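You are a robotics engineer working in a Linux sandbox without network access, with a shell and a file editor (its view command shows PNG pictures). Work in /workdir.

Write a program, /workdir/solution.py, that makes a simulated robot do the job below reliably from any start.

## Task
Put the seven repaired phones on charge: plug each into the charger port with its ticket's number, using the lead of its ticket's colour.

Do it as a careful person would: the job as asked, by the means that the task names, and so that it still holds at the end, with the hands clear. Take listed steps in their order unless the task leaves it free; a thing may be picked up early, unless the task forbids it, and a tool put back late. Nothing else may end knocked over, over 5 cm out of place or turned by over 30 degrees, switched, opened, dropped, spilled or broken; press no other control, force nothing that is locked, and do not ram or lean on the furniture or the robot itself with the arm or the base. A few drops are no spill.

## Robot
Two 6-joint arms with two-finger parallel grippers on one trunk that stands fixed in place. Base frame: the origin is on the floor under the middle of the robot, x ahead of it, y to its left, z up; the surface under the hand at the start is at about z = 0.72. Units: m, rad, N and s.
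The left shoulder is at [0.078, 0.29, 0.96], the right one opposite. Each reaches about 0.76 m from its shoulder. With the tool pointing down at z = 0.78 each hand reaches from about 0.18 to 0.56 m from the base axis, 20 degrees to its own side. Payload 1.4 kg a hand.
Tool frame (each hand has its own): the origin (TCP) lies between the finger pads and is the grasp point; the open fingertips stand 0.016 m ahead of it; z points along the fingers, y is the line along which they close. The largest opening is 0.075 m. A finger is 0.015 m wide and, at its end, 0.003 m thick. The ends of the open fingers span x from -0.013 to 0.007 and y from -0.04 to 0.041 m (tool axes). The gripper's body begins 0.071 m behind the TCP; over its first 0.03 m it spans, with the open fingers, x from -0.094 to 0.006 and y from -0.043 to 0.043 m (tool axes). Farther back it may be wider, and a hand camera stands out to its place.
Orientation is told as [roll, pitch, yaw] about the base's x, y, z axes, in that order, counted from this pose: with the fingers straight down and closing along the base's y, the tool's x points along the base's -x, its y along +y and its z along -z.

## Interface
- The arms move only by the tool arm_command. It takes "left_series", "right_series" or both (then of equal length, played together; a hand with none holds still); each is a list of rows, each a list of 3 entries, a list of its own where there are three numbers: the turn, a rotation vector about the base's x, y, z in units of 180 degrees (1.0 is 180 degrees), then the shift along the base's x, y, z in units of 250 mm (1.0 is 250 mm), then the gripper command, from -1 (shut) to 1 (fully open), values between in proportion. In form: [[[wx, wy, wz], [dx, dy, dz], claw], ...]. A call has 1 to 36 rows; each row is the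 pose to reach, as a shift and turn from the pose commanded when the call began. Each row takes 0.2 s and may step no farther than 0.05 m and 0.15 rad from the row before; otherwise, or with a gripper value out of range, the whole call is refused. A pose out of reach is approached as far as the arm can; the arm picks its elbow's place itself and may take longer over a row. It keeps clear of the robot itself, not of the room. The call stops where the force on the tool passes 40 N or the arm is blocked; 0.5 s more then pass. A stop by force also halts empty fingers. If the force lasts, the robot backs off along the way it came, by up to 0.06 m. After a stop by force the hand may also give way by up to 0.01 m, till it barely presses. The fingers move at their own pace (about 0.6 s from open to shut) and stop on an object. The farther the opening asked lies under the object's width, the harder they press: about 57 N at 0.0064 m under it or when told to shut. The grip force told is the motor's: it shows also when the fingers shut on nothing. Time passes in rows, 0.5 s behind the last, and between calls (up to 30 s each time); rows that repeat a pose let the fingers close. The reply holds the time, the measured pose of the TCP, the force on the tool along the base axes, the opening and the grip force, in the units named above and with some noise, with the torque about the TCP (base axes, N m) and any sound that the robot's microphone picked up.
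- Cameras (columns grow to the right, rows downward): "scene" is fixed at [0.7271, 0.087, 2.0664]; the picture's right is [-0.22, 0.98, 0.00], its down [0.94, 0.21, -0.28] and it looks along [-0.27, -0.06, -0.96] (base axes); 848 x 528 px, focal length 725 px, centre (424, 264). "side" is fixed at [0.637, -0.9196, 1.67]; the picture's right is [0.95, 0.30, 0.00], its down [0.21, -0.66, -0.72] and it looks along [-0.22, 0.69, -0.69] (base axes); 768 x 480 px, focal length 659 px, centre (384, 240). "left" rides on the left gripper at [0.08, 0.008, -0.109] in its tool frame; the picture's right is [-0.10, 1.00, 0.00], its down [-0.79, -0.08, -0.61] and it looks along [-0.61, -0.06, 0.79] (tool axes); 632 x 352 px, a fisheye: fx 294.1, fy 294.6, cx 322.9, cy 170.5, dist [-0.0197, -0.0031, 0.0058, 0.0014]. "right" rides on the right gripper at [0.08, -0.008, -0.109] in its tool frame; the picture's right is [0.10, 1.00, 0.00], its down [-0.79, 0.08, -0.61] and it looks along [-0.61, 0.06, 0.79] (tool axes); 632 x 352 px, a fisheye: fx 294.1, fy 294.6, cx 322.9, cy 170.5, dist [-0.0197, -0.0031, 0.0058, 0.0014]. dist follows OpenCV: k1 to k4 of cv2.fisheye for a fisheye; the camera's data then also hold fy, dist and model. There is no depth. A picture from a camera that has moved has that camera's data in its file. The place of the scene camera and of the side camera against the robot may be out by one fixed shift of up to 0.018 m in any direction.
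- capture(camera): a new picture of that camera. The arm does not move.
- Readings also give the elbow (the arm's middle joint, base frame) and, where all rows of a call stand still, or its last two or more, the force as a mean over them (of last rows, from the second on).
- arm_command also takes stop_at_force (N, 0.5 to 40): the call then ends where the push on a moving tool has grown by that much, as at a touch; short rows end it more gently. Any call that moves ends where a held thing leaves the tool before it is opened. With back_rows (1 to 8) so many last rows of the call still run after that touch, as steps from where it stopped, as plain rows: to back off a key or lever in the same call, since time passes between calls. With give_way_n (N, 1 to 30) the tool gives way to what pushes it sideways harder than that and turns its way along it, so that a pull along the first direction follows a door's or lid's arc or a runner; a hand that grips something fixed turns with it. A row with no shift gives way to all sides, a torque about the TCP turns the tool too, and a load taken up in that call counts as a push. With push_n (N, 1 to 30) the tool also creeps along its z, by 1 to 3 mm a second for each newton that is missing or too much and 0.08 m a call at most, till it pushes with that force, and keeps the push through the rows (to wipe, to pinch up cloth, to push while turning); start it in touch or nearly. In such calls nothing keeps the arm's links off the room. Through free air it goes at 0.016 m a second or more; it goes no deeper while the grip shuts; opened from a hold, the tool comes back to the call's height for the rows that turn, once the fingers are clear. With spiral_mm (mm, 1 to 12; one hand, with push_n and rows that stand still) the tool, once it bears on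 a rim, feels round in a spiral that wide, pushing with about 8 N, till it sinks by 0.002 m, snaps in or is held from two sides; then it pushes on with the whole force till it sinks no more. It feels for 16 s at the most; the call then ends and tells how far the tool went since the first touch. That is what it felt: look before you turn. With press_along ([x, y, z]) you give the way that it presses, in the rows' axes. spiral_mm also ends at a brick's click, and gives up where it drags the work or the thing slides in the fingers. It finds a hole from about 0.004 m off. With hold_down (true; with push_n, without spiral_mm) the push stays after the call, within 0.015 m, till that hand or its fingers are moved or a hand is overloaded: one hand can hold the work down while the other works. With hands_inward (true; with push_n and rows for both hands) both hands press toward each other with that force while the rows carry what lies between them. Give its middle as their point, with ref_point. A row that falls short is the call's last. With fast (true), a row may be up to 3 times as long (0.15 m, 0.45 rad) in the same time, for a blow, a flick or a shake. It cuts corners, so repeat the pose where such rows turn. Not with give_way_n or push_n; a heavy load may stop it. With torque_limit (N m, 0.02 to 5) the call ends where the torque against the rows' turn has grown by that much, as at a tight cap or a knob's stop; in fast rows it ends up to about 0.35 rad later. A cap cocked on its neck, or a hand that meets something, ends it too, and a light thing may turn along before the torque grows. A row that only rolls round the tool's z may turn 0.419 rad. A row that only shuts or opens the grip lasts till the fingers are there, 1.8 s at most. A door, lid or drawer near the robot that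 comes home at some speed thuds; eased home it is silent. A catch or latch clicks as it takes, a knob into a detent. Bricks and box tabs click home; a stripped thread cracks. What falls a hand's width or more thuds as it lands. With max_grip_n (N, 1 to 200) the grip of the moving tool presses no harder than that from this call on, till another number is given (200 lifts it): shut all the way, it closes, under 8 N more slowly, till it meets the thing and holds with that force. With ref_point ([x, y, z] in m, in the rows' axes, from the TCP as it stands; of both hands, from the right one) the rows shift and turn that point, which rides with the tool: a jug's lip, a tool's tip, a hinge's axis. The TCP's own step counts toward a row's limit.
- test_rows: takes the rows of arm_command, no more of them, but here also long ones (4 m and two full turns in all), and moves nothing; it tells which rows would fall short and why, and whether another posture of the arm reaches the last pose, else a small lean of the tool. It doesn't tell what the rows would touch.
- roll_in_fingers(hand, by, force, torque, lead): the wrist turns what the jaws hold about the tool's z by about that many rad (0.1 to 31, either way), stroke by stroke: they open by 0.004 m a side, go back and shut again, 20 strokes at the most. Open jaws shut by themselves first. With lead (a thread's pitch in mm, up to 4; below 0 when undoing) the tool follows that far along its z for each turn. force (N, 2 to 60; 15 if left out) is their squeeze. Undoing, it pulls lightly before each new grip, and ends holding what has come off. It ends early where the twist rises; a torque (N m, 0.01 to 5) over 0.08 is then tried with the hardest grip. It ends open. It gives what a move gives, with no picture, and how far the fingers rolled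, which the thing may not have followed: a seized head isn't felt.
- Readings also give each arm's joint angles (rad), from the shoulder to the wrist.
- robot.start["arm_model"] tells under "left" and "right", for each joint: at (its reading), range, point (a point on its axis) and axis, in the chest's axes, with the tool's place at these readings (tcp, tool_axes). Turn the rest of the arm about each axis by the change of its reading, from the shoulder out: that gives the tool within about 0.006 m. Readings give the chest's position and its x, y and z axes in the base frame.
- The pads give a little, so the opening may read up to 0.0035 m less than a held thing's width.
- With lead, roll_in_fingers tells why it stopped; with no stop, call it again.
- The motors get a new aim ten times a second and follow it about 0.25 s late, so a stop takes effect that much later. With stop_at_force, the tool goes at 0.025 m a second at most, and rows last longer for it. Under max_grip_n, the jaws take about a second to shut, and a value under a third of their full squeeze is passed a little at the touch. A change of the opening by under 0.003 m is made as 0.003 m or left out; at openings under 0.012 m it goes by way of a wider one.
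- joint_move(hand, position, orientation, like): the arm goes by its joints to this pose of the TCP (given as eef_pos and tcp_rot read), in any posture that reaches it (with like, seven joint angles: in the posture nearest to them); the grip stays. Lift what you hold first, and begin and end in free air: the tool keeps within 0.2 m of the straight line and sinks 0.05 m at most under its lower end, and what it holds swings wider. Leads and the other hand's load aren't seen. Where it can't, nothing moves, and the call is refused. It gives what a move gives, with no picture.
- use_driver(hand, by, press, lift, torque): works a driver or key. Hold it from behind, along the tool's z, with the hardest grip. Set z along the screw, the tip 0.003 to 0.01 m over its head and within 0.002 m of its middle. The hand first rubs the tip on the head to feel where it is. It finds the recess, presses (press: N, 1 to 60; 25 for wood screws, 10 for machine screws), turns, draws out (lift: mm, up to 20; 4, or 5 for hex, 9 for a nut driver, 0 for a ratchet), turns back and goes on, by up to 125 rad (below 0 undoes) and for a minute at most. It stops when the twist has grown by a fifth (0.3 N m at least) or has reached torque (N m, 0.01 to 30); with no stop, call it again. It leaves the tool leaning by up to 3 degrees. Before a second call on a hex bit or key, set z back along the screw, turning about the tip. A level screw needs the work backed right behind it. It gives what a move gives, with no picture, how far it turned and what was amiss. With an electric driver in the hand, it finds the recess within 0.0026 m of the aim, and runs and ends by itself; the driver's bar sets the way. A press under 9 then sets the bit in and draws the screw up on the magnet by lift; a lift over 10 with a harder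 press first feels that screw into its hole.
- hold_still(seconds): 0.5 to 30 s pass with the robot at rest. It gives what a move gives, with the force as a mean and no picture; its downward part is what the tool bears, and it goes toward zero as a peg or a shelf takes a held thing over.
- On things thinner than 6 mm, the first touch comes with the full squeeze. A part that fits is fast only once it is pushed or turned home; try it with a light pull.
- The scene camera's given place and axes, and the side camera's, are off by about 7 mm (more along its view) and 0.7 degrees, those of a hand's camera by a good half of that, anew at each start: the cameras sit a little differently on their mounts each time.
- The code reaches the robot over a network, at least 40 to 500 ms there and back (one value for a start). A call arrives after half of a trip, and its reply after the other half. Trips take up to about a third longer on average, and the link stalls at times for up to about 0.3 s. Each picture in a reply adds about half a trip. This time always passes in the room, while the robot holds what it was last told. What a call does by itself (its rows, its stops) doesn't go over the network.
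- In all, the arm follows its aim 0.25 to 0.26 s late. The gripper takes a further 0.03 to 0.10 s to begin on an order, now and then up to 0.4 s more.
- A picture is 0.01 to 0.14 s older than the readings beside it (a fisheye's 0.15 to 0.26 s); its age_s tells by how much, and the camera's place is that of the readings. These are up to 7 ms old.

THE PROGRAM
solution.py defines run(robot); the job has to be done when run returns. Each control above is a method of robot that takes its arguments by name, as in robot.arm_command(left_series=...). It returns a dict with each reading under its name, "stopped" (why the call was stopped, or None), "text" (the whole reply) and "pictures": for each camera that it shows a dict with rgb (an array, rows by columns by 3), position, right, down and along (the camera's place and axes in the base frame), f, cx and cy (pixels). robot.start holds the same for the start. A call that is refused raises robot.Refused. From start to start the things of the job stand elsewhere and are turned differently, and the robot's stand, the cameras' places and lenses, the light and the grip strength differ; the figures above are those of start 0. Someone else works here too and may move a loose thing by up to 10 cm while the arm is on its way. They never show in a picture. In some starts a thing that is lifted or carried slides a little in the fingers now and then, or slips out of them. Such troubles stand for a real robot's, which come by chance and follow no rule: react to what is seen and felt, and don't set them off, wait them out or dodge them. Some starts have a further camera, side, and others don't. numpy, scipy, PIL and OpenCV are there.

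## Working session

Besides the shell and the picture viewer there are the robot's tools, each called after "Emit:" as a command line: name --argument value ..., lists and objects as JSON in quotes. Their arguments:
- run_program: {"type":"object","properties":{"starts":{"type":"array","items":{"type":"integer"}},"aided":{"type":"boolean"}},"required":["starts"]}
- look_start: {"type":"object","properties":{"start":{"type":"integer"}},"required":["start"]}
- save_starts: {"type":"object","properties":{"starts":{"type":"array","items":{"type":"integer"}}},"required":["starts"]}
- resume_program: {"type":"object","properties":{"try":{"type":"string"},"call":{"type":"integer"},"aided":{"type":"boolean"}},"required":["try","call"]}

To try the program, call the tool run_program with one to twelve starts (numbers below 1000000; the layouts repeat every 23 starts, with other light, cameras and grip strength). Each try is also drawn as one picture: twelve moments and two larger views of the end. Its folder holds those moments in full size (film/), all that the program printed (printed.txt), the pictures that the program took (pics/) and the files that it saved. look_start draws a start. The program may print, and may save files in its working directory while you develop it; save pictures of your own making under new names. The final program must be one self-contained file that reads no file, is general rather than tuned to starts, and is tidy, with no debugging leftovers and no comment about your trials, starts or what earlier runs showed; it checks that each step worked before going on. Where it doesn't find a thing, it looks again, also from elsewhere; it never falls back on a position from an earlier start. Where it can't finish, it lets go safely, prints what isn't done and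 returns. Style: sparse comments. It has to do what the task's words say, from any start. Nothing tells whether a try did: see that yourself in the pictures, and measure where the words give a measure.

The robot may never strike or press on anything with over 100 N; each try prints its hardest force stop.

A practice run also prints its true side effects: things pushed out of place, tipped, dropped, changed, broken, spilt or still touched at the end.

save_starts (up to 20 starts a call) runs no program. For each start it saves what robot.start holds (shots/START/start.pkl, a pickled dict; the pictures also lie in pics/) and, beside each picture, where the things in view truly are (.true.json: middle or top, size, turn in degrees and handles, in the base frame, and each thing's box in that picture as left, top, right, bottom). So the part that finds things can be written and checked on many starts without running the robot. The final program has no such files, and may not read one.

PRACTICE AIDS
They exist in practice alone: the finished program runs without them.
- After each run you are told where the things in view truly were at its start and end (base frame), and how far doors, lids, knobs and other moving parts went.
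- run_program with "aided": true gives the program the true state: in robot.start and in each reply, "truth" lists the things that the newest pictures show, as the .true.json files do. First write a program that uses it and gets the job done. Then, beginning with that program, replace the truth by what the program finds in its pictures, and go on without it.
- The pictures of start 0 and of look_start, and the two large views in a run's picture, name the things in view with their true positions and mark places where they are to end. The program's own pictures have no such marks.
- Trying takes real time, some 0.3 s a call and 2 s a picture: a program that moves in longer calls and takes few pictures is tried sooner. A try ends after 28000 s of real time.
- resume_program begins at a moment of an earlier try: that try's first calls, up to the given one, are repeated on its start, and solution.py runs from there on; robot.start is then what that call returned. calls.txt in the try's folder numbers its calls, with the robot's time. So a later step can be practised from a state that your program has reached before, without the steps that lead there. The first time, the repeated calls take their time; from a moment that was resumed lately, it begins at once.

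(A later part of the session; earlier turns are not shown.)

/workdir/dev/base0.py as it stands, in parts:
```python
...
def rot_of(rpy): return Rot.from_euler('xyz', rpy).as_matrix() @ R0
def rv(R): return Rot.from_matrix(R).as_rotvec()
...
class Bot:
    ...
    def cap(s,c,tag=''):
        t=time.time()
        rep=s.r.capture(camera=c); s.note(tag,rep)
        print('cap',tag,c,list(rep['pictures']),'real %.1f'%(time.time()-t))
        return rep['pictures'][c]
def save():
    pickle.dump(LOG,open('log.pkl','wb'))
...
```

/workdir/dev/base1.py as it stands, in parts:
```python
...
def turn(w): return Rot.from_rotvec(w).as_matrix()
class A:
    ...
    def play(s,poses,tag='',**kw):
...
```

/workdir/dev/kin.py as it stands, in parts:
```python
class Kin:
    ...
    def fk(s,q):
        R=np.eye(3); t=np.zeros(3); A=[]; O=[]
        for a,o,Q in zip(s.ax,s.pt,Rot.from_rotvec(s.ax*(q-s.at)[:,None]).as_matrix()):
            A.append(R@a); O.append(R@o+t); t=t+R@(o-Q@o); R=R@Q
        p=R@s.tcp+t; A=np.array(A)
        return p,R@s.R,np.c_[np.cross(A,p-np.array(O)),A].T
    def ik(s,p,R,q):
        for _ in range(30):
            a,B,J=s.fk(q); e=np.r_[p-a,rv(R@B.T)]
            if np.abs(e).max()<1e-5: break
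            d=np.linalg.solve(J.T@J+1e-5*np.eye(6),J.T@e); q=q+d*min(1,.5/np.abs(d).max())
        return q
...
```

```bash
cd /workdir; cat dev/geo.py dev/trk.py dev/mont.py dev/zoom.py; cat solution.py | tail -80
```

```text
import numpy as np, cv2, pickle, json
from scipy.spatial.transform import Rotation as Rot
from scipy.optimize import least_squares
class Cam:
    def __init__(s,pic,R=None,p=None):
        s.pic=pic; s.rgb=pic.get('rgb')
        s.p=np.array(pic['position'],float) if p is None else p
        if R is None:
            R=np.array([pic['right'],pic['down'],pic['along']],float).T
            u,_,v=np.linalg.svd(R); R=u@v
        s.R=R; s.f=np.array([pic['f'],pic.get('fy',pic['f'])]); s.c=np.array([pic['cx'],pic['cy']])
        s.k=np.array(pic['dist']) if pic.get('model')=='fisheye' else None
    def moved(s,x): return Cam(s.pic,Rot.from_rotvec(x[:3]).as_matrix()@s.R,s.p+x[3:6])
    def proj(s,P):
        q=(np.asarray(P,float)-s.p)@s.R
        if s.k is None: return q[...,:2]/q[...,2:]*s.f+s.c
        r=np.hypot(q[...,0],q[...,1])+1e-12; t=np.arctan2(r,q[...,2]); t2=t*t
        td=t*(1+t2*(s.k[0]+t2*(s.k[1]+t2*(s.k[2]+t2*s.k[3]))))
        return q[...,:2]*(td/r)[...,None]*s.f+s.c
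    def ray(s,uv):
        m=(np.asarray(uv,float)-s.c)/s.f
        if s.k is None:
            d=np.concatenate([m,np.ones(m.shape[:-1]+(1,))],-1); d/=np.linalg.norm(d,axis=-1,keepdims=True)
        else:
            td=np.hypot(m[...,0],m[...,1])+1e-12; t=td.copy()
            for _ in range(6):
                t2=t*t; t=td/(1+t2*(s.k[0]+t2*(s.k[1]+t2*(s.k[2]+t2*s.k[3]))))
            d=np.concatenate([m*(np.sin(t)/td)[...,None],np.cos(t)[...,None]],-1)
        return d@s.R.T
    def onz(s,uv,z):
        d=s.ray(uv); return s.p+d*((z-s.p[2])/d[...,2])[...,None]
def ortho(cam,o,ex,ey,w,h,res):
    u,v=np.meshgrid(np.arange(w)*res,np.arange(h)*res)
    P=np.array(o)+u[...,None]*np.array(ex)+v[...,None]*np.array(ey)
    uv=cam.proj(P).astype(np.float32)
    return cv2.remap(cam.rgb,uv[...,0],uv[...,1],cv2.INTER_CUBIC)
import sys; sys.path.insert(0,'dev')
from geo import *
np.set_printoptions(precision=4,suppress=True,linewidth=170)
R0=np.diag([-1.,1,-1])
M0=dict(pitch=.028,pz=.0324,pw=.0066,ph=.0027,cw=.107,cz0=.0207,cz1=.0584,cd=.147,rx=.0138,ry0=-.3655,ry1=.4475,
  tx0=.0167,tx1=.0789,tw=.0257,tz=.0313,y0=.1567,y1=.1567,sp=.082,qx=-.001,qz=.0257,qw=.0047,qh=.0018)
def segs(m):
    S=[]
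    X,Y,Z=np.eye(3)
    def add(a,b,bright,n,tag): S.append((np.array(a,float),np.array(b,float),np.array(bright,float),n,tag))
    def rect(c,u,v,sign,nu,nv,tag):
        c=np.array(c)
        for s in (1,-1):
            add(c+s*v-u,c+s*v+u,-s*sign*v/np.linalg.norm(v),nu,tag); add(c+s*u-v,c+s*u+v,-s*sign*u/np.linalg.norm(u),nv,tag)
    for k in range(7): rect([0,(3-k)*m['pitch'],m['pz']],Y*m['pw'],Z*m['ph'],-1,3,1,'port')
    cw=m['cw']
    add([0,-cw,m['cz0']],[0,cw,m['cz0']],Z,24,'cb')
    for s in (1,-1):
        add([0,s*cw,m['cz0']],[0,s*cw,m['cz1']],-s*Y,5,'cs%d'%s)
        add([0,s*cw,m['cz1']],[m['cd'],s*cw,m['cz1']],-s*Y,8,'ct%d'%s)
    add([m['cd'],-cw,m['cz1']],[m['cd'],cw,m['cz1']],-X,12,'cback')
    add([m['rx'],m['ry0'],0],[m['rx'],m['ry1'],0],-X,60,'base')
    for i in range(7):
        y=m['y0']+(3-i)*m['sp'] if i<4 else -m['y1']-(i-4)*m['sp']
        rect([(m['tx0']+m['tx1'])/2,y,m['tz']],Y*m['tw'],X*(m['tx1']-m['tx0'])/2,1,6,6,'t%d'%i)
        rect([m['qx'],y,m['qz']],Y*m['qw'],Z*m['qh'],-1,3,1,'q%d'%i)
    return S
def points(m):
    P,T,B,G=[],[],[],[]
    for a,b,br,n,tag in segs(m):
        for t in (np.arange(n)+1)/(n+1):
            P.append(a+t*(b-a)); T.append((b-a)/np.linalg.norm(b-a)); B.append(br); G.append(tag)
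    return np.array(P),np.array(T),np.array(B),np.array(G)
MOUNT={h:(np.array([.080,s*.0078,-.1092]),np.array([[-s*.0974,-.7868,-.6095],[.9952,-s*.0769,-s*.0596],[0,-.6124,.7905]])) for h,s in (('left',1),('right',-1))}
def finger_mask(pic,h,w):
    c=Cam(pic,MOUNT[h][1],MOUNT[h][0]); m=np.zeros(pic['rgb'].shape[:2],np.uint8)
    F=np.array([(6,0,17),(6,3,17),(-6,0,17),(6,25,-50),(6,26,-70),(-50,0,-45),(6,0,-70)])/1000
    for s in (1,-1):
        uv=c.proj((F+[0,w/2,0])*[1,s,1]); cv2.fillConvexPoly(m,cv2.convexHull(uv.astype(np.int32)),1)
    m=cv2.dilate(m,np.ones((9,9),np.uint8)); m[275:,130:510]=1
    yy,xx=np.mgrid[:m.shape[0],:m.shape[1]]; m[np.hypot(xx-pic['cx'],yy-pic['cy'])>308]=1
    m[:2]=m[-2:]=1; m[:,:2]=m[:,-2:]=1
    return m>0
def samp(im,uv):
    uv=uv.astype(np.float32); return cv2.remap(im,uv[...,0].reshape(len(uv),-1),uv[...,1].reshape(len(uv),-1),cv2.INTER_LINEAR,borderMode=cv2.BORDER_REPLICATE).reshape(uv.shape[:-1])
def visible(cam,P,G,mask,m=M0):
    uv=cam.proj(P); ok=samp(mask.astype(np.float32),uv)<.01
    d=cam.p-P; lo=np.array([0,-m['cw'],m['cz0']])+.0005; hi=np.array([m['cd'],m['cw'],m['cz1']])-.0005
    t0=(lo-P)/d; t1=(hi-P)/d; tn=np.minimum(t0,t1).max(1); tf=np.maximum(t0,t1).min(1)
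    ok&=~((tn<tf)&(tf>0))
    ok&=~((G=='cs1')&(cam.p[1]>m['cw']))&~((G=='cs-1')&(cam.p[1]<-m['cw']))&~((G=='ct1')&(cam.p[1]>m['cw']))&~((G=='ct-1')&(cam.p[1]<-m['cw']))
    ok&=~((G=='base')&(d[:,2]*(m['rx'])>-d[:,0]*.017))
    dist=np.linalg.norm(d,axis=1); face=-d[:,0]/dist
    q=np.char.startswith(G,'q'); ok&=~(q&(face/dist<3.3))
    ok&=~((G=='port')&(face/dist<1.7))
    return ok
def normals(cam,P,T,B):
    uv=cam.proj(P); t=cam.proj(P+1e-4*T)-uv; b=cam.proj(P+1e-4*B)-uv
    n=np.c_[-t[:,1],t[:,0]]; n/=np.linalg.norm(n,axis=1,keepdims=True); n*=np.sign((n*b).sum(1))[:,None]
    return uv,n
def search(gray,uv,n,r):
    s=np.arange(-r-1,r+1.01,.5); prof=samp(gray,uv[:,None]+s[None,:,None]*n[:,None])
    g=(prof[:,4:]-prof[:,:-4]); s=s[2:-2]
    k=np.argmax((g*np.exp(-.5*(s/r)**2))[:,1:-1],1)+1; i=np.arange(len(uv))
    for _ in range(2): k=np.clip(k+(g[i,k+1]>g[i,k])*1-(g[i,k-1]>g[i,k])*1,1,len(s)-2)
    a,b,c=g[i,k-1],g[i,k],g[i,k+1]; off=s[k]+.25*(a-c)/np.minimum(a-2*b+c,-1e-6)
    w=np.clip((b/(prof[i,k+2]+25)-.08)/.3,0,1)*((b>=a)&(b>=c))
    return uv+off.clip(-r,r)[:,None]*n,w
def track(cam0,mask,m=M0,sig=(.05,.05,.05,.01,.01,.01),wide=14):
    gray=cv2.GaussianBlur(cam0.rgb.max(2).astype(np.float32),(0,0),.6)
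    P,T,B,G=points(m); x=np.zeros(6); sig=np.array(sig)
    if wide:
        ok=visible(cam0,P,G,mask); uv,n=normals(cam0,P[ok],T[ok],B[ok])
        lg=cv2.GaussianBlur(np.log(gray+25),(0,0),2); gx=cv2.Sobel(lg,-1,1,0)/8; gy=cv2.Sobel(lg,-1,0,1)/8
        mg=np.hypot(gx,gy)+.05; gx*=~mask/mg; gy*=~mask/mg
        a=np.arange(-wide,wide+1,2)/294.; W=np.array(np.meshgrid(a,a,a[::2],indexing='ij')).reshape(3,-1).T
        J=np.array([(cam0.moved(np.r_[cam0.R[:,k]*1e-4,0,0,0]).proj(P[ok])-uv)/1e-4 for k in range(3)])
        U=uv+np.einsum('wk,knd->wnd',W,J); sc=(samp(gx,U)*n[:,0]+samp(gy,U)*n[:,1]).sum(1)
        x[:3]=cam0.R@W[sc.argmax()]
    for r in (7,5,4,3,2,2):
        cam=cam0.moved(x); ok=visible(cam,P,G,mask); uv,n=normals(cam,P[ok],T[ok],B[ok]); e,w=search(gray,uv,n,r)
        J=np.array([((cam0.moved(x+1e-5*d).proj(P[ok])-uv)*n).sum(1)/1e-5 for d in np.eye(6)]).T
        res=((e-uv)*n).sum(1); dx=np.zeros(6)
        for _ in range(6):
            k=w/(1+((res-J@dx)/(r/4))**2)**2/1.0
            H=J.T@(J*k[:,None])+np.diag(1/sig**2); dx=np.linalg.solve(H,J.T@(k*res)-x/sig**2)
        x+=dx
    res=res-J@dx
    return cam0.moved(x),x,dict(ok=ok,e=e,n=n,w=w,res=res,k=k,H=H,G=G[ok])
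def draw(cam,info,sc=2):
    im=cv2.resize(cam.rgb[:,:,::-1],None,fx=sc,fy=sc,interpolation=cv2.INTER_CUBIC); im=(255*(im/255.)**.7).astype(np.uint8)
    for e,r,w,n in zip(info['e'],info['res'],info['w'],info['n']):
        u=e-r*n; good=w>.2 and abs(r)<.8
        cv2.circle(im,tuple(((u+.5)*sc-.5).round().astype(int)),1,(0,255,0) if good else (0,0,255),-1)
    return im
def frames(run):
    last=None; out=[]
    for tag,r in pickle.load(open(run+'/log.pkl','rb')):
        if 'left_eef_pos' in r: last=r
        for c,p in r.get('pictures',{}).items():
            if c in('left','right'): out.append((tag,c,p,last,r.get('truth')))
    return out
def inrack(pic,rack):
    c=Cam(pic); R=Rot.from_rotvec([0,0,rack[2]]).as_matrix()
    return Cam(pic,R.T@c.R,R.T@(c.p-[rack[0],rack[1],.72]))
if __name__=='__main__':
    F=frames('runs/003_start0')+frames('runs/004_start0'); ims=[]
    for tag,h,pic,rd,_ in F:
        c0=inrack(pic,(.4967,-.0587,-.03)); mask=finger_mask(pic,h,rd[h+'_gripper_width'])
        cam,x,info=track(c0,mask)
        good=(info['w']>.2)&(abs(info['res'])<.8)
        print(tag,h,np.degrees(x[:3]).round(2),(x[3:]*1000).round(1),good.sum(),len(good),np.std(info['res'][good]).round(2),(np.sqrt(np.diag(np.linalg.inv(info['H'])))*[57,57,57,1e3,1e3,1e3]).round(2))
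        ims.append(draw(cam,info,1.5)[60:420])
    cv2.imwrite('v/a.png',np.vstack([np.hstack(ims[k:k+2]) for k in (0,2,4,6,12)]))
import sys,cv2,numpy as np
# usage: mont.py out scale cols [crop x0,y0,x1,y1] files...
out,scale,cols=sys.argv[1],float(sys.argv[2]),int(sys.argv[3]); a=sys.argv[4:]
crop=None
if a[0].count(',')==3: crop=[int(x) for x in a[0].split(',')]; a=a[1:]
ims=[]
for f in a:
    im=cv2.imread(f)
    if crop: im=im[crop[1]:crop[3],crop[0]:crop[2]]
    im=cv2.resize(im,None,fx=scale,fy=scale,interpolation=cv2.INTER_CUBIC if scale>1 else cv2.INTER_AREA)
    cv2.putText(im,f.split('/')[-1][:-4],(3,14),0,0.5,(0,255,255),1)
    ims.append(im)
h=max(i.shape[0] for i in ims); w=max(i.shape[1] for i in ims)
ims=[cv2.copyMakeBorder(i,0,h-i.shape[0],0,w-i.shape[1],0) for i in ims]
while len(ims)%cols: ims.append(ims[0]*0)
cv2.imwrite(out,np.vstack([np.hstack(ims[k:k+cols]) for k in range(0,len(ims),cols)]))
import sys,cv2,numpy as np
def zoom(f,crop,sc,gamma=1.0,step=10):
    im=cv2.imread(f); x0,y0,x1,y1=crop
    im=cv2.resize(im[y0:y1,x0:x1],None,fx=sc,fy=sc,interpolation=cv2.INTER_CUBIC)
    im=(255*(im/255.)**gamma).astype(np.uint8)
    for x in range((x0//step+1)*step,x1,step):
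        X=int((x-x0+.5)*sc); cv2.line(im,(X,0),(X,6),(0,255,255),1)
        if x%(2*step)==0: cv2.putText(im,str(x),(X-12,18),0,0.4,(0,255,255),1)
    for y in range((y0//step+1)*step,y1,step):
        Y=int((y-y0+.5)*sc); cv2.line(im,(0,Y),(6,Y),(0,255,255),1); cv2.putText(im,str(y),(8,Y+4),0,0.4,(0,255,255),1)
    return im
if __name__=='__main__':
    out=sys.argv[1]; sc=float(sys.argv[2]); g=float(sys.argv[3]); a=sys.argv[4:]
    ims=[zoom(a[i],[int(x) for x in a[i+1].split(',')],sc,g) for i in range(0,len(a),2)]
    w=max(i.shape[1] for i in ims)
    cv2.imwrite(out,np.vstack([cv2.copyMakeBorder(i,0,2,0,w-i.shape[1],0) for i in ims]))
        rep=s.r.capture(camera=c); s.note(tag,rep)
        print('cap',tag,c,list(rep['pictures']),'real %.1f'%(time.time()-t))
        return rep['pictures'][c]
def save():
    pickle.dump(LOG,open('log.pkl','wb'))
def tr(b,name):
    for t in b.last['truth']:
        if t['name']==name:
            print('   TRUE',name,t['centre'],t.get('yaw'),t.get('tilt'),t.get('foot_top_z')); return t
class Kin:
    def __init__(s,model,chest):
        j=[0,1,3,4,5,6]
        s.at=np.array(model['at'])[j]; s.rng=np.array(model['range'])[j]
        s.pt=np.array(model['point'])[j]+chest; s.ax=np.array(model['axis'])[j]; s.ax/=np.linalg.norm(s.ax,axis=1,keepdims=True)
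        s.tcp=np.array(model['tcp'])+chest; u,_,v=np.linalg.svd(np.array(model['tool_axes']).T); s.R=u@v
    def fk(s,q):
        R=np.eye(3); t=np.zeros(3); A=[]; O=[]
        for a,o,Q in zip(s.ax,s.pt,Rot.from_rotvec(s.ax*(q-s.at)[:,None]).as_matrix()):
            A.append(R@a); O.append(R@o+t); t=t+R@(o-Q@o); R=R@Q
        p=R@s.tcp+t; A=np.array(A)
        return p,R@s.R,np.c_[np.cross(A,p-np.array(O)),A].T
    def ik(s,p,R,q):
        for _ in range(30):
            a,B,J=s.fk(q); e=np.r_[p-a,rv(R@B.T)]
            if np.abs(e).max()<1e-5: break
            d=np.linalg.solve(J.T@J+1e-5*np.eye(6),J.T@e); q=q+d*min(1,.5/np.abs(d).max())
        return q
def joints(b,h): return np.array(b.last[h+'_joint angles'])[[0,1,3,4,5,6]]
STIFF=np.array([80,80,80,10,10,10.])
def turn(w): return Rot.from_rotvec(w).as_matrix()
class A:
    def __init__(s,b,h):
        s.b=b; s.h=h; s.K=Kin(b.r.start['arm_model'][h],np.array([0,0,.9602])); s.sync()
    def sync(s): s.pc=s.b.pos(s.h); s.Rc=s.b.rot(s.h)
    def play(s,poses,tag='',**kw):
        out=[]; p0,Q=s.pc,s.Rc
        for p,R in poses:
            w=rv(R@Q.T); n=int(max(np.linalg.norm(p-p0)/.035,np.linalg.norm(w)/.12))+1
            out+=[(p0+(p-p0)*k/n,turn(w*k/n)@Q) for k in range(1,n+1)]; p0,Q=p,R
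        poses=out
        rows=[[list(rv(R@s.Rc.T)/np.pi),list((p-s.pc)/.25),s.b.g[s.h]] for p,R in poses]
        rep=s.b.r.arm_command(**{s.h+'_series':rows},**kw); s.pc,s.Rc=poses[-1]
        rep['cmd']=(s.h,s.pc,s.Rc); s.b.note(tag,rep)
        if rep['stopped']: print('STOP',rep['stopped']); s.sync()
        return rep
    def loaded(s,tip,R,loc,F,M=np.zeros(3)):
        q=joints(s.b,s.h); p=tip-R@loc
        a,B,J=s.K.fk(q); q=s.K.ik(a+p-s.b.pos(s.h),R@s.b.rot(s.h).T@B,q); a,B,J=s.K.fk(q)
        dq=J.T@np.r_[F,np.cross(R@loc,F)+M]/STIFF
        c,D,_=s.K.fk(q+dq)
        return p+c-a,D@B.T@R
def run(robot):
    b=Bot(robot); b.g['right']=-1; h='right'; a=A(b,h)
    loc=b.rot(h).T@np.array([.032,.0006,-.0135])
    tip=lambda: b.pos(h)+b.rot(h)@loc
    port=tip()+[.0195,-.0056,.0034]+np.array([-.0011,0,.001])
    Rg=rot_of([-.003-.04,-.433,-.028]); u=np.array([1,-.03,0])
    def L(d,f): return a.loaded(port+np.array(d)/1000,Rg,loc,u*f)
    def show(t): print(t,'tip',np.round((tip()-port)*1000,1),'rot',np.round(np.degrees(rv(b.rot(h)@Rg.T)),1),'F',b.last['right_mean force'] if 'right_mean force' in b.last else '',b.last['right_wrist_torque'],b.last['clock'])
    bias=np.zeros(3)
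    def align(d):
        for k in range(2):
            a.play([L(np.array(d)+bias-[2,0,0],0),L(np.array(d)+bias,0)]); e=np.array(d)-(tip()-port)*1000; bias[:]+=e*.8; show('al')
    def heard(): print([l for l in b.last['text'].split('\n') if not l.startswith(('left','chest','right','clock'))])
    try:
        a.play([L([-10,0,-7],0)]*2); align([-3,0,-7])
        for top,n in [(18,3),(22,5),(26,3)]:
            fs=list(np.arange(2,top,4))+[top]*n+list(np.arange(2,top,4))[::-1]+[1]
            a.play([L(np.array([.33*f,0,-7])+bias,f) for f in fs]); show('pulse%d'%top); heard(); tr(b,'wide yellow plug')
        b.cap(h,'after')
        a.play([L(np.array([-10,0,0])+bias,0)]*2); align([-3,0,0])
        a.play([L(np.array([0,0,z])+bias,1.5) for z in [1,3,4.5,3,1.5,0,-1.5,-3,-4.5,-2,0]]); show('swept'); tr(b,'wide yellow plug')
        d=(tip()-port)*1000+bias
        a.play([L(d+[x+.33*f,0,0],f) for x,f in [(0,3),(1,5),(2,8),(3,11),(4,14),(6,17),(9,19),(9,19),(9,19),(9,15),(9,10),(9,6),(9,3),(9,1)]]); show('pushed'); heard(); tr(b,'wide yellow plug'); b.cap(h,'pushed')
        d=(tip()-port)*1000+bias
        for f in (-2,-4,-6,-8,-10,-12):
            a.play([L(d+[.33*f,0,0],f)]*2); show('pull%d'%f); heard(); t=tr(b,'wide yellow plug')
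            if t['centre'][0]<.475: break
    finally:
        save()
```

```bash
cd /workdir; ls runs/004_start0/pics runs/003_start0/pics | head -80; ls shots/0 shots/0/pics; python3 - <<'E'
import pickle
s=pickle.load(open('shots/0/start.pkl','rb'))
print(s.keys()); print(s['arm_model']['left']); print(s['arm_model']['right'])
E
```

```text
runs/003_start0/pics:
000_left.json
000_left.png
000_right.json
000_right.png
000_scene.json
000_scene.png
000_side.json
000_side.png
003_right.json
003_right.png
006_right.json
006_right.png
007_side.json
007_side.png
009_right.json
009_right.png
011_right.json
011_right.png
014_right.json
014_right.png
015_side.json
015_side.png
017_right.json
017_right.png
056_left.json
056_left.png
057_scene.json
057_scene.png

runs/004_start0/pics:
000_left.json
000_left.png
000_right.json
000_right.png
000_scene.json
000_scene.png
000_side.json
000_side.png
005_right.json
005_right.png
007_right.json
007_right.png
009_right.json
009_right.png
012_right.json
012_right.png
014_right.json
014_right.png
017_left.json
017_left.png
019_left.json
019_left.png
025_right.json
025_right.png
026_scene.json
026_scene.png
shots/0:
pics
start.pkl

shots/0/pics:
000_left.json
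000_left.png
000_left.true.json
000_right.json
000_right.png
000_right.true.json
000_scene.json
000_scene.png
000_scene.true.json
000_side.json
000_side.png
000_side.true.json
dict_keys(['stopped', 'text', 'clock', 'left_eef_pos', 'left_tcp_rot', 'left_ft_force', 'left_wrist_torque', 'left_gripper_width', 'left_grip_force', 'left_joint angles', 'left_elbow', 'right_eef_pos', 'right_tcp_rot', 'right_ft_force', 'right_wrist_torque', 'right_gripper_width', 'right_grip_force', 'right_joint angles', 'right_elbow', 'chest position', 'chest axes', 'pictures', 'arm_model'])
{'at': [0.49707, 0.19548, 0.0, 1.64846, 1.29416, 1.57516, 0.4955], 'range': [[-2.58309, 3.01942], [-1.53589, 2.05949], [0.0, 0.0], [0.03491, 3.05433], [-1.53589, 1.53589], [0.03491, 3.10669], [-2.05949, 2.05949]], 'point': [[0.06, 0.3, -0.0409], [0.0776, 0.2904, 0.0], [0.0776, 0.2904, 0.0], [0.1226, 0.266, 0.259], [0.3442, 0.1458, 0.2507], [0.3792, 0.1268, 0.1768], [0.3446, 0.1457, 0.1414]], 'axis': [[0.0, 0.0, -1.0], [0.4769, 0.8789, 0.0], [0.0, 0.0, 0.0], [0.4769, 0.8789, 0.0], [0.4769, 0.8789, 0.0], [0.8789, -0.4769, 0.0037], [-0.0053, -0.0021, 1.0]], 'slides': [False, False, False, False, False, False, False], 'tcp': [0.3013, 0.1461, 0.0102], 'tool_axes': [[-1.0, 0.0017, -0.0053], [0.0017, 1.0, 0.0021], [0.0053, 0.0021, -1.0]]}
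{'at': [0.58957, 0.35587, 0.0, 1.44478, 1.34094, 1.5769, 0.58434], 'range': [[-2.58309, 3.01942], [-1.53589, 2.05949], [0.0, 0.0], [0.03491, 3.05433], [-1.53589, 1.53589], [0.03491, 3.10669], [-2.05949, 2.05949]], 'point': [[0.06, -0.3, -0.0409], [0.0766, -0.2889, 0.0], [0.0766, -0.2889, 0.0], [0.153, -0.2377, 0.2475], [0.3627, -0.0975, 0.2501], [0.3955, -0.0755, 0.1761], [0.3628, -0.0977, 0.1408]], 'axis': [[0.0, 0.0, 1.0], [-0.556, 0.8312, 0.0], [0.0, 0.0, 0.0], [-0.556, 0.8312, 0.0], [-0.556, 0.8312, 0.0], [-0.8312, -0.556, -0.0001], [0.0034, -0.005, -1.0]], 'slides': [False, False, False, False, False, False, False], 'tcp': [0.3193, -0.0986, 0.0096], 'tool_axes': [[-1.0, -0.0053, -0.0034], [-0.0052, 1.0, -0.005], [0.0034, -0.005, -1.0]]}
```

View /workdir/start0/pics/000_scene.png

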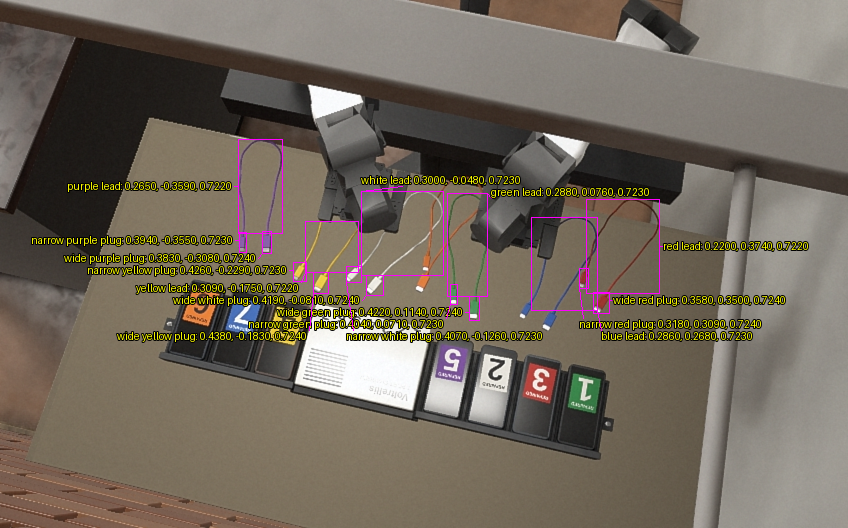

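View /workdir/start0/pics/000_side.png

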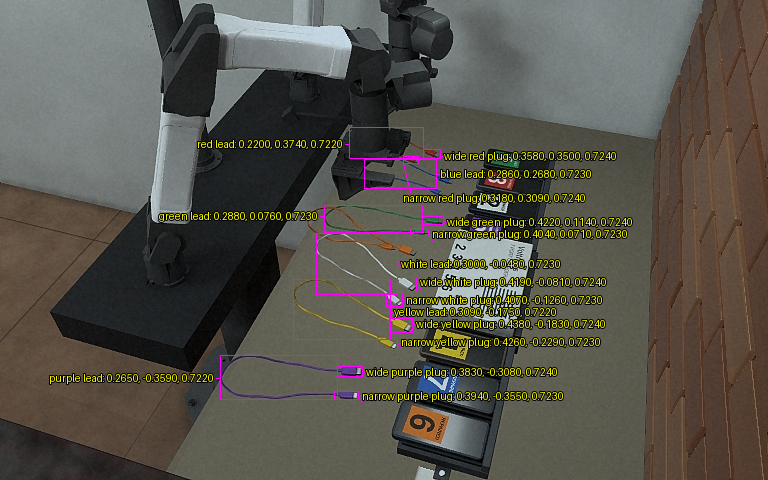

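```bash
cd /workdir; python3 dev/mont.py v/a.png 1.4 2 runs/004_start0/pics/{005_right,007_right,009_right,012_right,014_right,017_left,019_left,025_right}.png; cat runs/004_start0/printed.txt | cut -c1-230 | head -50
```

```text
 left d [-0.0012  0.1539 -0.0201] -> [0.3007, 0.3, 0.95] [0.006, 0.003, 0.0] F [3.5, -0.3, 0.8] w 0.075 None [] t 1.9 real 0.8
   TRUE wide yellow plug [0.438, -0.183, 0.724] -104.0 90 [0.72, 0.728]
 right d [ 0.1108 -0.0855 -0.1997] -> [0.4303, -0.1824, 0.7723] [0.01, -0.433, -0.249] F [0.7, 0.3, 1.3] w 0.0339 None [] t 4.4 real 1.0
 right d [-0.0001 -0.0017 -0.0123] -> [0.4301, -0.1848, 0.7596] [-0.002, -0.438, -0.246] F [-2.4, -1.0, 1.8] w 0.0339 None [] t 5.3 real 0.4
cap pre right ['right'] real 1.9
 right d [ 0.0001  0.0007 -0.0346] -> [0.4309, -0.1836, 0.7345] [0.0, -0.442, -0.243] F [0.3, 0.3, 0.3] w 0.0339 stopped in row 6 (right hand): the force on the tool changed by as much as was asked; the commanded pose now lies on 
clock: 8.0
left_eef_pos: [0.3005, 0.3, 0.9498]
left_tcp_rot: [0.007, 0.003, 0.0]
left_ft_force: [0.7, -0.6, -1.0]
left_wrist_torque: [-0.01, 0.01, -0.01]
left_gripper_width: 0.075
left_grip_force: 0.0
left_joint angles: [0.003, 0.059, 0.0, 1.885, 1.203, 1.578, 0.003]
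left_elbow: [0.096, 0.2999, 1.2241]
right_eef_pos: [0.4309, -0.1836, 0.7345]
right_tcp_rot: [0.0, -0.442, -0.243]
right_ft_force: [0.3, 0.3, 0.3]
right_wrist_torque: [0.0, 0.06, 0.03]
right_gripper_width: 0.0339
right_grip_force: 0.1
right_joint angles: [0.349, 0.648, 0.0, 2.066, 0.054, 1.812, 0.546]
right_elbow: [0.2281, -0.2389, 1.1711]
right joints allow a turn about the tool's z of: [1.571, -2.618]
chest position: [-0.0001, -0.0001, 0.9602]
chest axes: [[1.0, 0.0, 0.0], [0.0, 1.0, 0.0], [0.0, 0.0, 1.0]]
stopped in row 6 (right hand): the force on the tool changed by as much as was asked; the commanded pose now lies on the row's line, as far along as the tool got
cap down right ['right'] real 1.0
 right d [0. 0. 0.] -> [0.43, -0.1847, 0.734] [-0.004, -0.436, -0.243] F [-0.8, 0.0, 0.9] w 0.0147 None [] t 10.1 real 1.3
clock: 10.1
left_eef_pos: [0.3006, 0.3, 0.9498]
left_tcp_rot: [0.007, 0.003, 0.0]
left_ft_force: [0.2, 0.0, 0.0]
left_mean force: [0.17, -0.04, 0.34]
left_wrist_torque: [0.01, 0.0, -0.02]
left_gripper_width: 0.075
left_grip_force: 0.1
left_joint angles: [0.003, 0.059, 0.0, 1.885, 1.201, 1.578, 0.003]
left_elbow: [0.096, 0.2999, 1.2241]
right_eef_pos: [0.43, -0.1847, 0.734]
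right_tcp_rot: [-0.004, -0.436, -0.243]
right_ft_force: [-0.8, 0.0, 0.9]
right_mean force: [-0.88, 0.16, 0.07]
right_wrist_torque: [-0.02, -0.01, -0.05]
right_gripper_width: 0.0147
right_grip_force: 57.1
right_joint angles: [0.347, 0.648, 0.0, 2.066, 0.059, 1.812, 0.546]
right_elbow: [0.2289, -0.2391, 1.17]
right joints allow a turn about the tool's z of: [1.571, -2.618]
chest position: [-0.0001, -0.0001, 0.9602]
```

View /workdir/v/a.png

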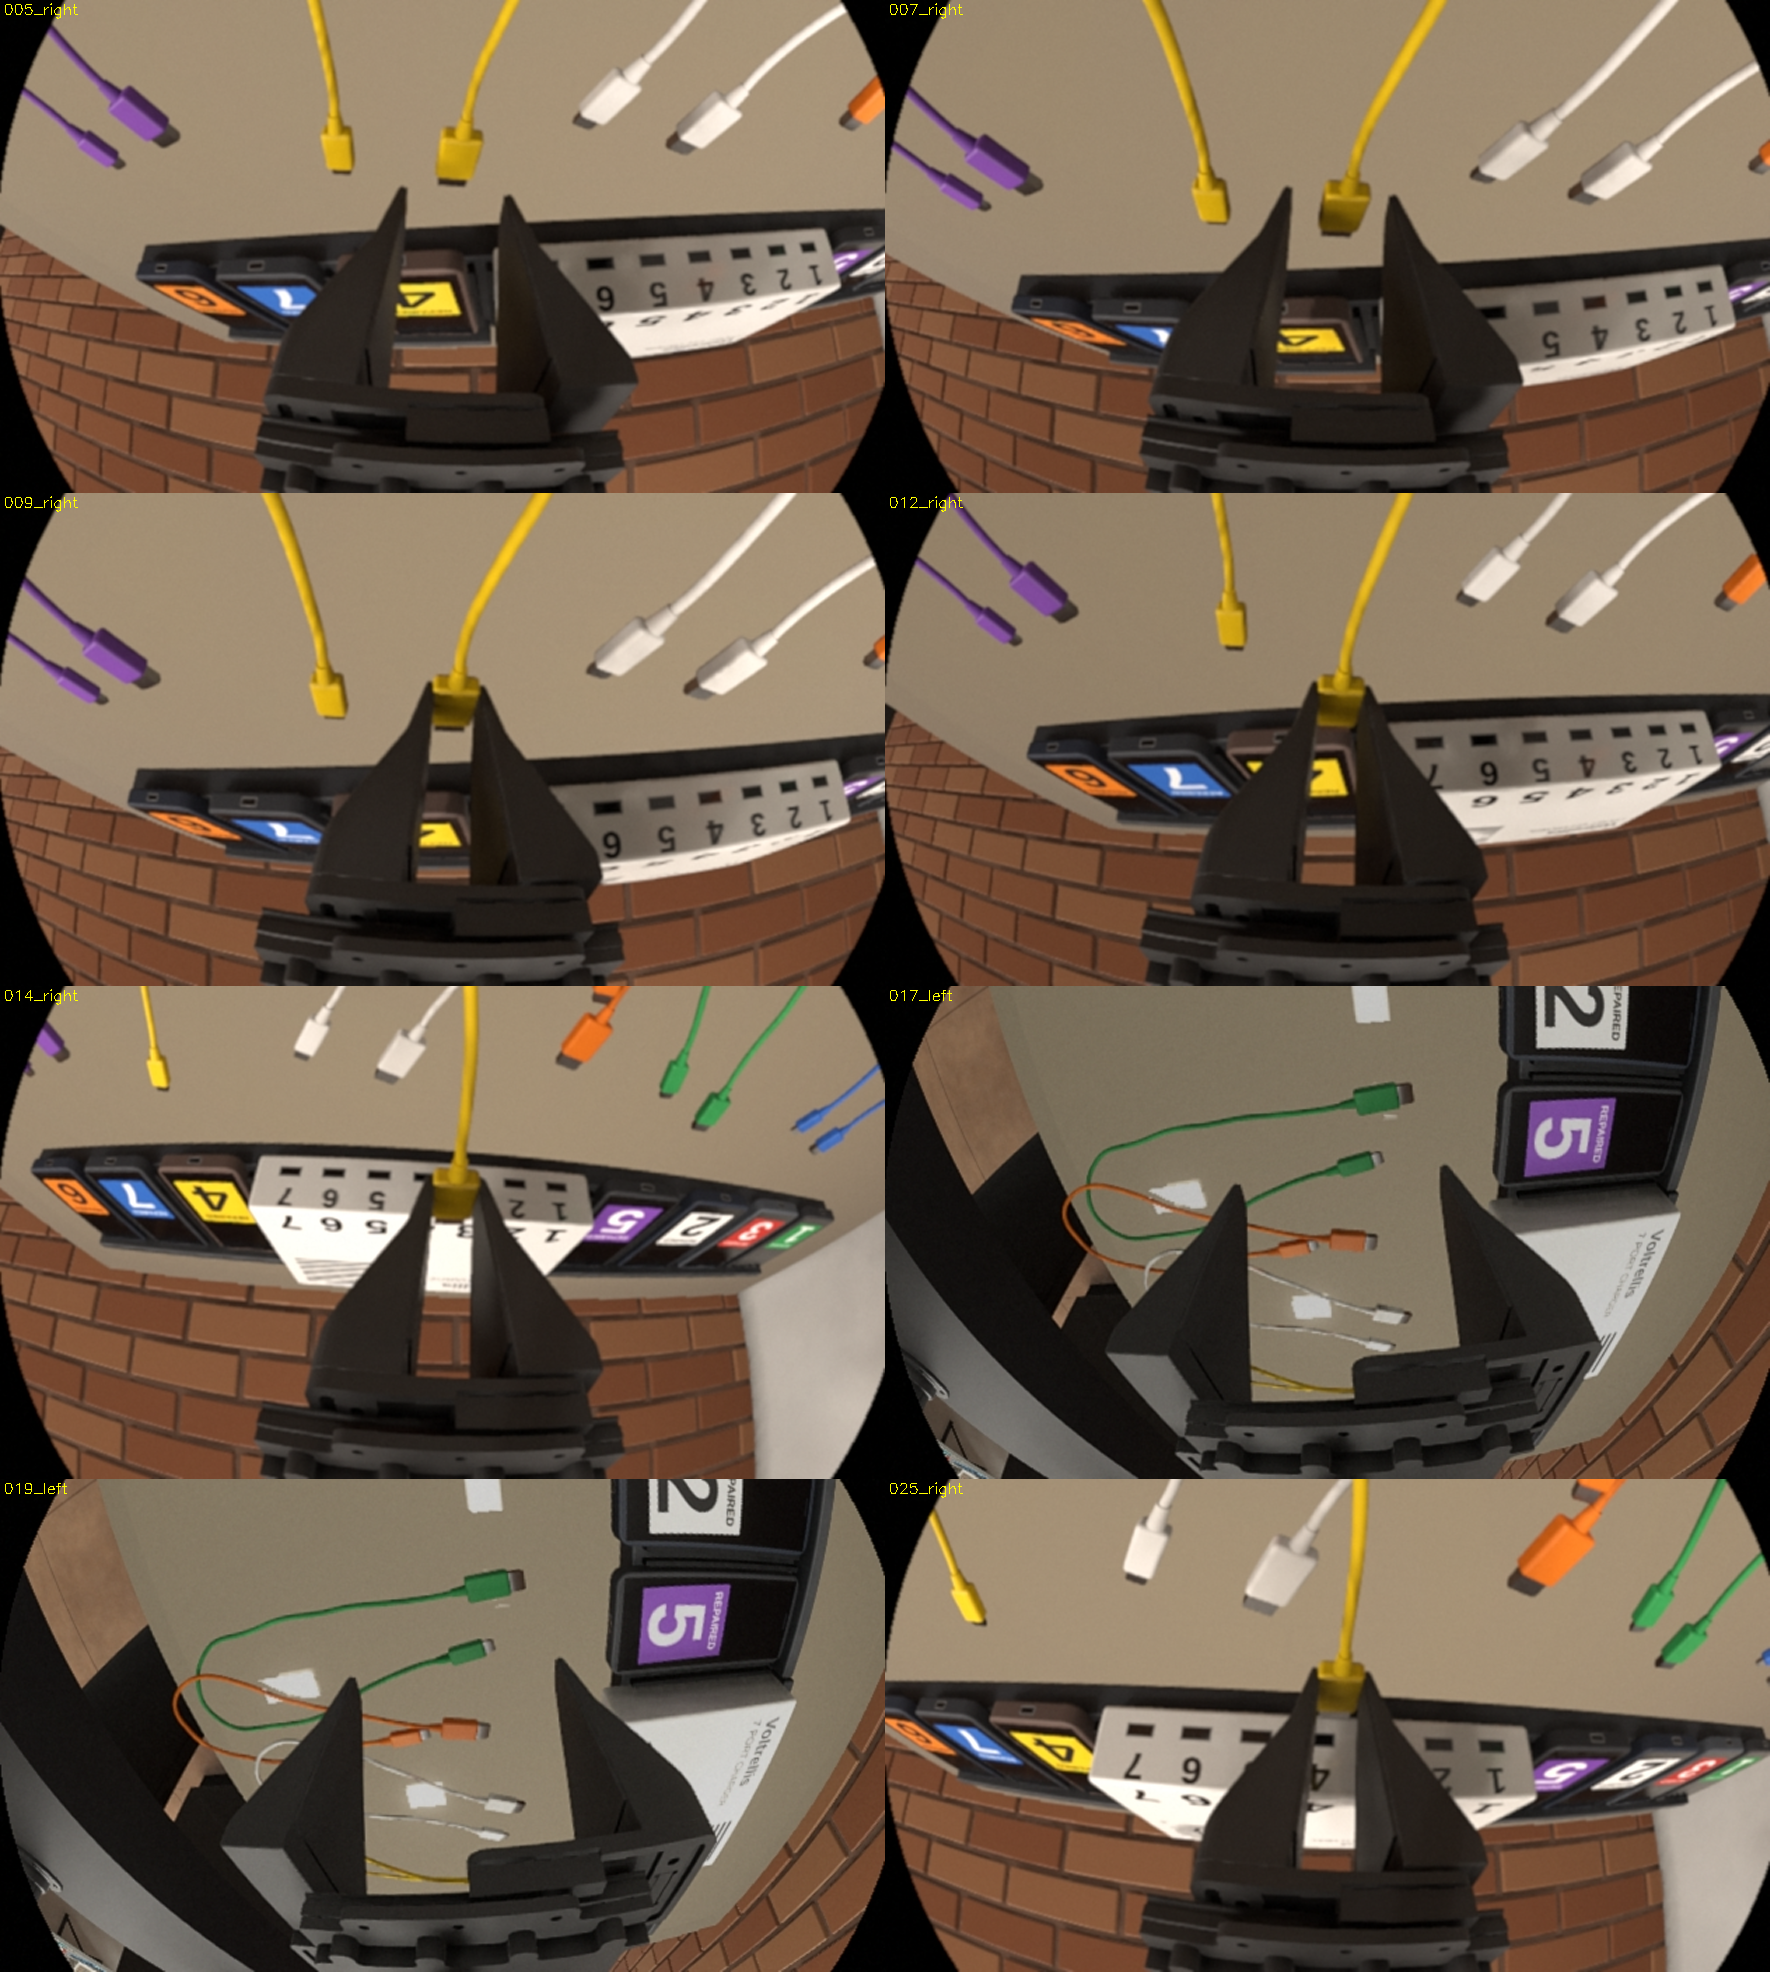

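```bash
cd /workdir; cat > dev/reach.py <<'E'
exec(open('dev/base0.py').read()); exec(open('dev/kin.py').read())
s=pickle.load(open('shots/0/start.pkl','rb'))
for h in ('right',):
  K=Kin(s['arm_model'][h],np.array([0,0,.9602]))
  for z,yaw in ((.765,0),(.735,.5),(.735,-.5),(.735,1.2),(.735,-1.2)):
    print(h,'z',z,'yaw',yaw)
    ys=np.arange(-.65,.36,.05); print('     ',' '.join('%4d'%round(y*100) for y in ys))
    for x in (.2,.25,.3,.35,.4,.45,.5,.55,.6):
        row=[]
        for y in ys:
            R=Rot.from_euler('z',yaw).as_matrix()@rot_of([0,-.436,0]); p=np.array([x,y,z]); q=K.at.copy()
            p0,Q,_=K.fk(q)
            for t in (.3,.6,1): q=K.ik(p0+t*(p-p0),Rot.from_rotvec(t*rv(R@Q.T)).as_matrix()@Q,q)
            a,B,J=K.fk(q); ok=np.linalg.norm(a-p)<1e-3
            m=np.minimum(q-K.rng[:,0],K.rng[:,1]-q)
            row.append('   .' if not ok else ' %d:%d'%(m.argmin(),min(9,m.min()*10)) if m.min()>0 else '  x%d'%m.argmin())
        print('%.2f '%x,' '.join(row))
E
python3 dev/reach.py
```

```text
right z 0.765 yaw 0
       -65  -60  -55  -50  -45  -40  -35  -30  -25  -20  -15  -10   -5    0    5   10   15   20   25   30   35
0.20   5:8  5:8  2:6  2:4  2:2  2:1   x2   x2   x2  2:1  2:2  2:4  2:6  5:8  5:8  5:7  5:7  3:5    .    .    .
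0.25   5:9  2:9  2:7  2:5  2:3  2:2  2:1  2:1  2:1  2:2  2:3  2:5  2:7  2:9  5:9  5:9  3:7  3:5    .    .    .
0.30   5:9  2:9  2:8  2:6  2:5  2:4  2:3  2:3  2:3  2:4  2:5  2:6  2:8  2:9  5:9  3:9  3:7  3:4    .    .    .
0.35   3:9  3:9  2:9  2:8  2:7  2:6  2:5  2:5  2:5  2:6  2:7  2:8  2:9  3:9  3:9  3:9  3:6    .    .    .    .
0.40   3:9  3:9  2:9  2:9  2:9  2:8  2:7  2:7  2:7  2:8  2:9  2:9  2:9  3:9  3:9  3:8  2:5    .    .    .    .
0.45   3:9  3:9  3:9  2:9  2:9  2:9  2:9  2:9  2:9  2:9  2:9  2:9  3:9  3:9  3:9  3:6    .    .    .    .    .
0.50   3:7  3:9  3:9  3:9  3:9  2:9  2:9  2:9  2:9  2:9  3:9  3:9  3:9  3:9  3:7    .    .    .    .    .    .
0.55     .  2:6  3:9  3:9  3:9  3:9  3:9  3:9  3:9  3:9  3:9  3:9  3:9  2:6    .    .    .    .    .    .    .
0.60     .    .    .  2:7  3:9  3:9  3:9  3:9  3:9  3:9  3:9  2:7    .    .    .    .    .    .    .    .    .
right z 0.735 yaw 0.5
       -65  -60  -55  -50  -45  -40  -35  -30  -25  -20  -15  -10   -5    0    5   10   15   20   25   30   35
0.20   5:2  5:3  5:3  5:4  2:3  2:1  2:0   x2   x2  2:0  2:1  2:3  2:5  2:7  2:9  2:9  3:9  3:9  2:6    .    .
0.25   5:4  5:4  5:5  5:6  2:4  2:3  2:2  2:1  2:1  2:1  2:3  2:4  2:6  2:8  2:9  1:9  1:9  1:9  2:1    .    .
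0.30   5:5  5:5  5:6  2:7  2:6  2:4  2:3  2:3  2:3  2:3  2:4  2:6  2:7  2:9  2:9  1:9  1:9  1:8    .    .    .
0.35   5:6  5:7  5:7  5:9  2:7  2:6  2:5  2:5  2:5  2:5  2:6  2:7  2:9  2:9  1:9  1:9  1:9  2:6    .    .    .
0.40   5:7  5:7  5:8  5:9  2:9  2:8  2:7  2:7  2:7  2:7  2:8  2:9  2:9  1:9  1:9  1:9  1:8    .    .    .    .
0.45   3:6  3:8  5:9  5:9  5:9  2:9  2:9  2:9  2:9  2:9  2:9  2:9  1:9  1:9  1:9  1:8    .    .    .    .    .
0.50     .  3:7  3:8  3:9  3:9  1:9  1:9  2:9  2:9  1:9  1:9  1:9  1:9  1:9  1:8  2:3    .    .    .    .    .
0.55     .    .  3:6  3:8  3:9  1:9  1:9  1:9  1:9  1:9  1:9  1:9  1:9  1:8    .    .    .    .    .    .    .
0.60     .    .    .  2:2  2:7  1:8  1:9  1:9  1:9  1:9  1:8  2:7  2:4    .    .    .    .    .    .    .    .
right z 0.735 yaw -0.5
       -65  -60  -55  -50  -45  -40  -35  -30  -25  -20  -15  -10   -5    0    5   10   15   20   25   30   35
0.20   2:9  2:7  2:5  2:3  2:1  2:0   x2   x2  2:0  2:1  2:3  5:4  5:3  5:3  5:2  5:2  5:2  3:0    .    .    .
0.25   2:9  2:8  2:6  2:4  2:3  2:1  2:1  2:1  2:2  2:3  2:4  5:6  5:5  5:4  5:4  5:3  5:3    .    .    .    .
0.30   2:9  2:9  2:7  2:6  2:4  2:3  2:3  2:3  2:3  2:4  2:6  2:7  5:6  5:5  5:5  5:4  5:4    .    .    .    .
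0.35   1:9  2:9  2:9  2:7  2:6  2:5  2:5  2:5  2:5  2:6  2:7  5:9  5:7  5:7  5:6  5:5  3:2    .    .    .    .
0.40   1:9  1:9  2:9  2:9  2:8  2:7  2:7  2:7  2:7  2:8  2:9  5:9  5:8  5:7  5:7  3:5    .    .    .    .    .
0.45   1:9  1:9  1:9  2:9  2:9  2:9  2:9  2:9  2:9  2:9  5:9  5:9  5:9  3:8  3:6    .    .    .    .    .    .
0.50   1:8  1:9  1:9  1:9  1:9  1:9  2:9  2:9  1:9  1:9  3:9  3:9  3:8  3:7    .    .    .    .    .    .    .
0.55     .  1:8  1:9  1:9  1:9  1:9  1:9  1:9  1:9  1:9  3:9  3:8  3:6    .    .    .    .    .    .    .    .
0.60     .    .  2:4  2:7  1:8  1:9  1:9  1:9  1:9  1:8  2:7  2:2    .    .    .    .    .    .    .    .    .
right z 0.735 yaw 1.2
       -65  -60  -55  -50  -45  -40  -35  -30  -25  -20  -15  -10   -5    0    5   10   15   20   25   30   35
0.20    x5   x5   x5   x5   x5  5:0  2:2  2:0  2:0  2:0  2:1  2:3  2:4  2:6  2:8  2:9  1:9  1:9  1:8    .    .
0.25    x5   x5   x5   x5  5:0  5:2  2:3  2:2  2:2  2:2  2:3  2:4  2:6  2:7  2:9  2:9  1:9  1:9  2:7    .    .
0.30    x5   x5   x5  5:0  5:1  5:3  5:5  2:4  2:4  2:4  2:5  2:6  2:7  2:9  2:9  1:9  1:9  1:9    .    .    .
0.35    x5   x5  5:0  5:1  5:2  5:4  5:5  2:6  2:6  2:6  2:7  2:8  2:9  2:9  1:9  1:9  1:9  2:7    .    .    .
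0.40    x5  5:0  5:1  5:2  5:3  5:4  5:6  5:8  2:8  2:9  2:9  2:9  2:9  1:9  1:9  1:9  1:8    .    .    .    .
0.45     .  5:1  5:2  5:2  5:4  5:5  5:6  5:8  5:9  5:9  4:9  4:9  1:9  1:9  1:9  1:8    .    .    .    .    .
0.50     .    .  5:2  5:3  5:4  5:5  5:6  5:8  5:9  5:9  3:9  3:9  1:9  1:9  1:8    .    .    .    .    .    .
0.55     .    .    .  3:2  3:4  5:6  5:7  5:8  3:8  3:9  3:9  3:9  3:8  2:6    .    .    .    .    .    .    .
0.60     .    .    .    .    .    .  3:4  3:5  3:6  3:6  2:6  2:3    .    .    .    .    .    .    .    .    .
right z 0.735 yaw -1.2
       -65  -60  -55  -50  -45  -40  -35  -30  -25  -20  -15  -10   -5    0    5   10   15   20   25   30   35
0.20   2:8  2:6  2:4  2:3  2:1  2:0  2:0  2:0  2:2  5:0   x5   x5   x5   x5   x5   x5   x5    .    .    .    .
0.25   2:9  2:7  2:6  2:4  2:3  2:2  2:2  2:2  2:3  5:2  5:0   x5   x5   x5   x5   x5   x5    .    .    .    .
0.30   2:9  2:9  2:7  2:6  2:5  2:4  2:4  2:4  5:5  5:3  5:1  5:0   x5   x5   x5   x5    .    .    .    .    .
0.35   1:9  2:9  2:9  2:8  2:7  2:6  2:6  2:6  5:5  5:4  5:2  5:1  5:0   x5   x5   x5    .    .    .    .    .
0.40   1:9  1:9  2:9  2:9  2:9  2:9  2:8  5:8  5:6  5:4  5:3  5:2  5:1  5:0   x5    .    .    .    .    .    .
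0.45   1:9  1:9  1:9  4:9  4:9  5:9  5:9  5:8  5:6  5:5  5:4  5:2  5:2  5:1    .    .    .    .    .    .    .
0.50   1:8  1:9  1:9  3:9  3:9  5:9  5:9  5:8  5:6  5:5  5:4  5:3  5:2    .    .    .    .    .    .    .    .
0.55     .  2:6  3:8  3:9  3:9  3:9  3:8  5:8  5:7  5:6  3:4  3:2    .    .    .    .    .    .    .    .    .
0.60     .    .    .  2:3  2:6  3:6  3:6  3:5  3:4    .    .    .    .    .    .    .    .    .    .    .    .
```

```bash
cd /workdir; cat dev/base0.py dev/kin.py dev/base1.py > solution.py; cat >> solution.py <<'E'
def run(robot):
    b=Bot(robot)
    def P(p,pitch=-25,yaw=0): return np.array(p),turn([0,0,np.radians(yaw)])@rot_of([0,np.radians(pitch),0])
    arms={h:A(b,h) for h in ('left','right')}
    def go(h,pose,g=1,cap=True):
        b.g[h]=g; arms[h].play([pose,pose])
        if cap: b.cap(h)
    try:
        go('left',P((.38,.19,.93))); go('right',P((.38,-.19,.93)))
        for h,o,s in (('left','right',1),('right','left',-1)):
            go(o,P((.33,-s*.40,.93)),cap=False)
            go(h,P((.36,s*.33,.85)))
            go(h,P((.42,s*.27,.82),yaw=s*25),-.1)
            go(h,P((.36,s*.2,.89),pitch=-10),-.1)
            go(h,P((.36,s*.13,.85)))
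            go(h,P((.42,s*.1,.82),yaw=-s*25),-.6)
            go(h,P((.34,-s*.06,.85)))
    finally:
        save()
E
```

```text
(no output)
```

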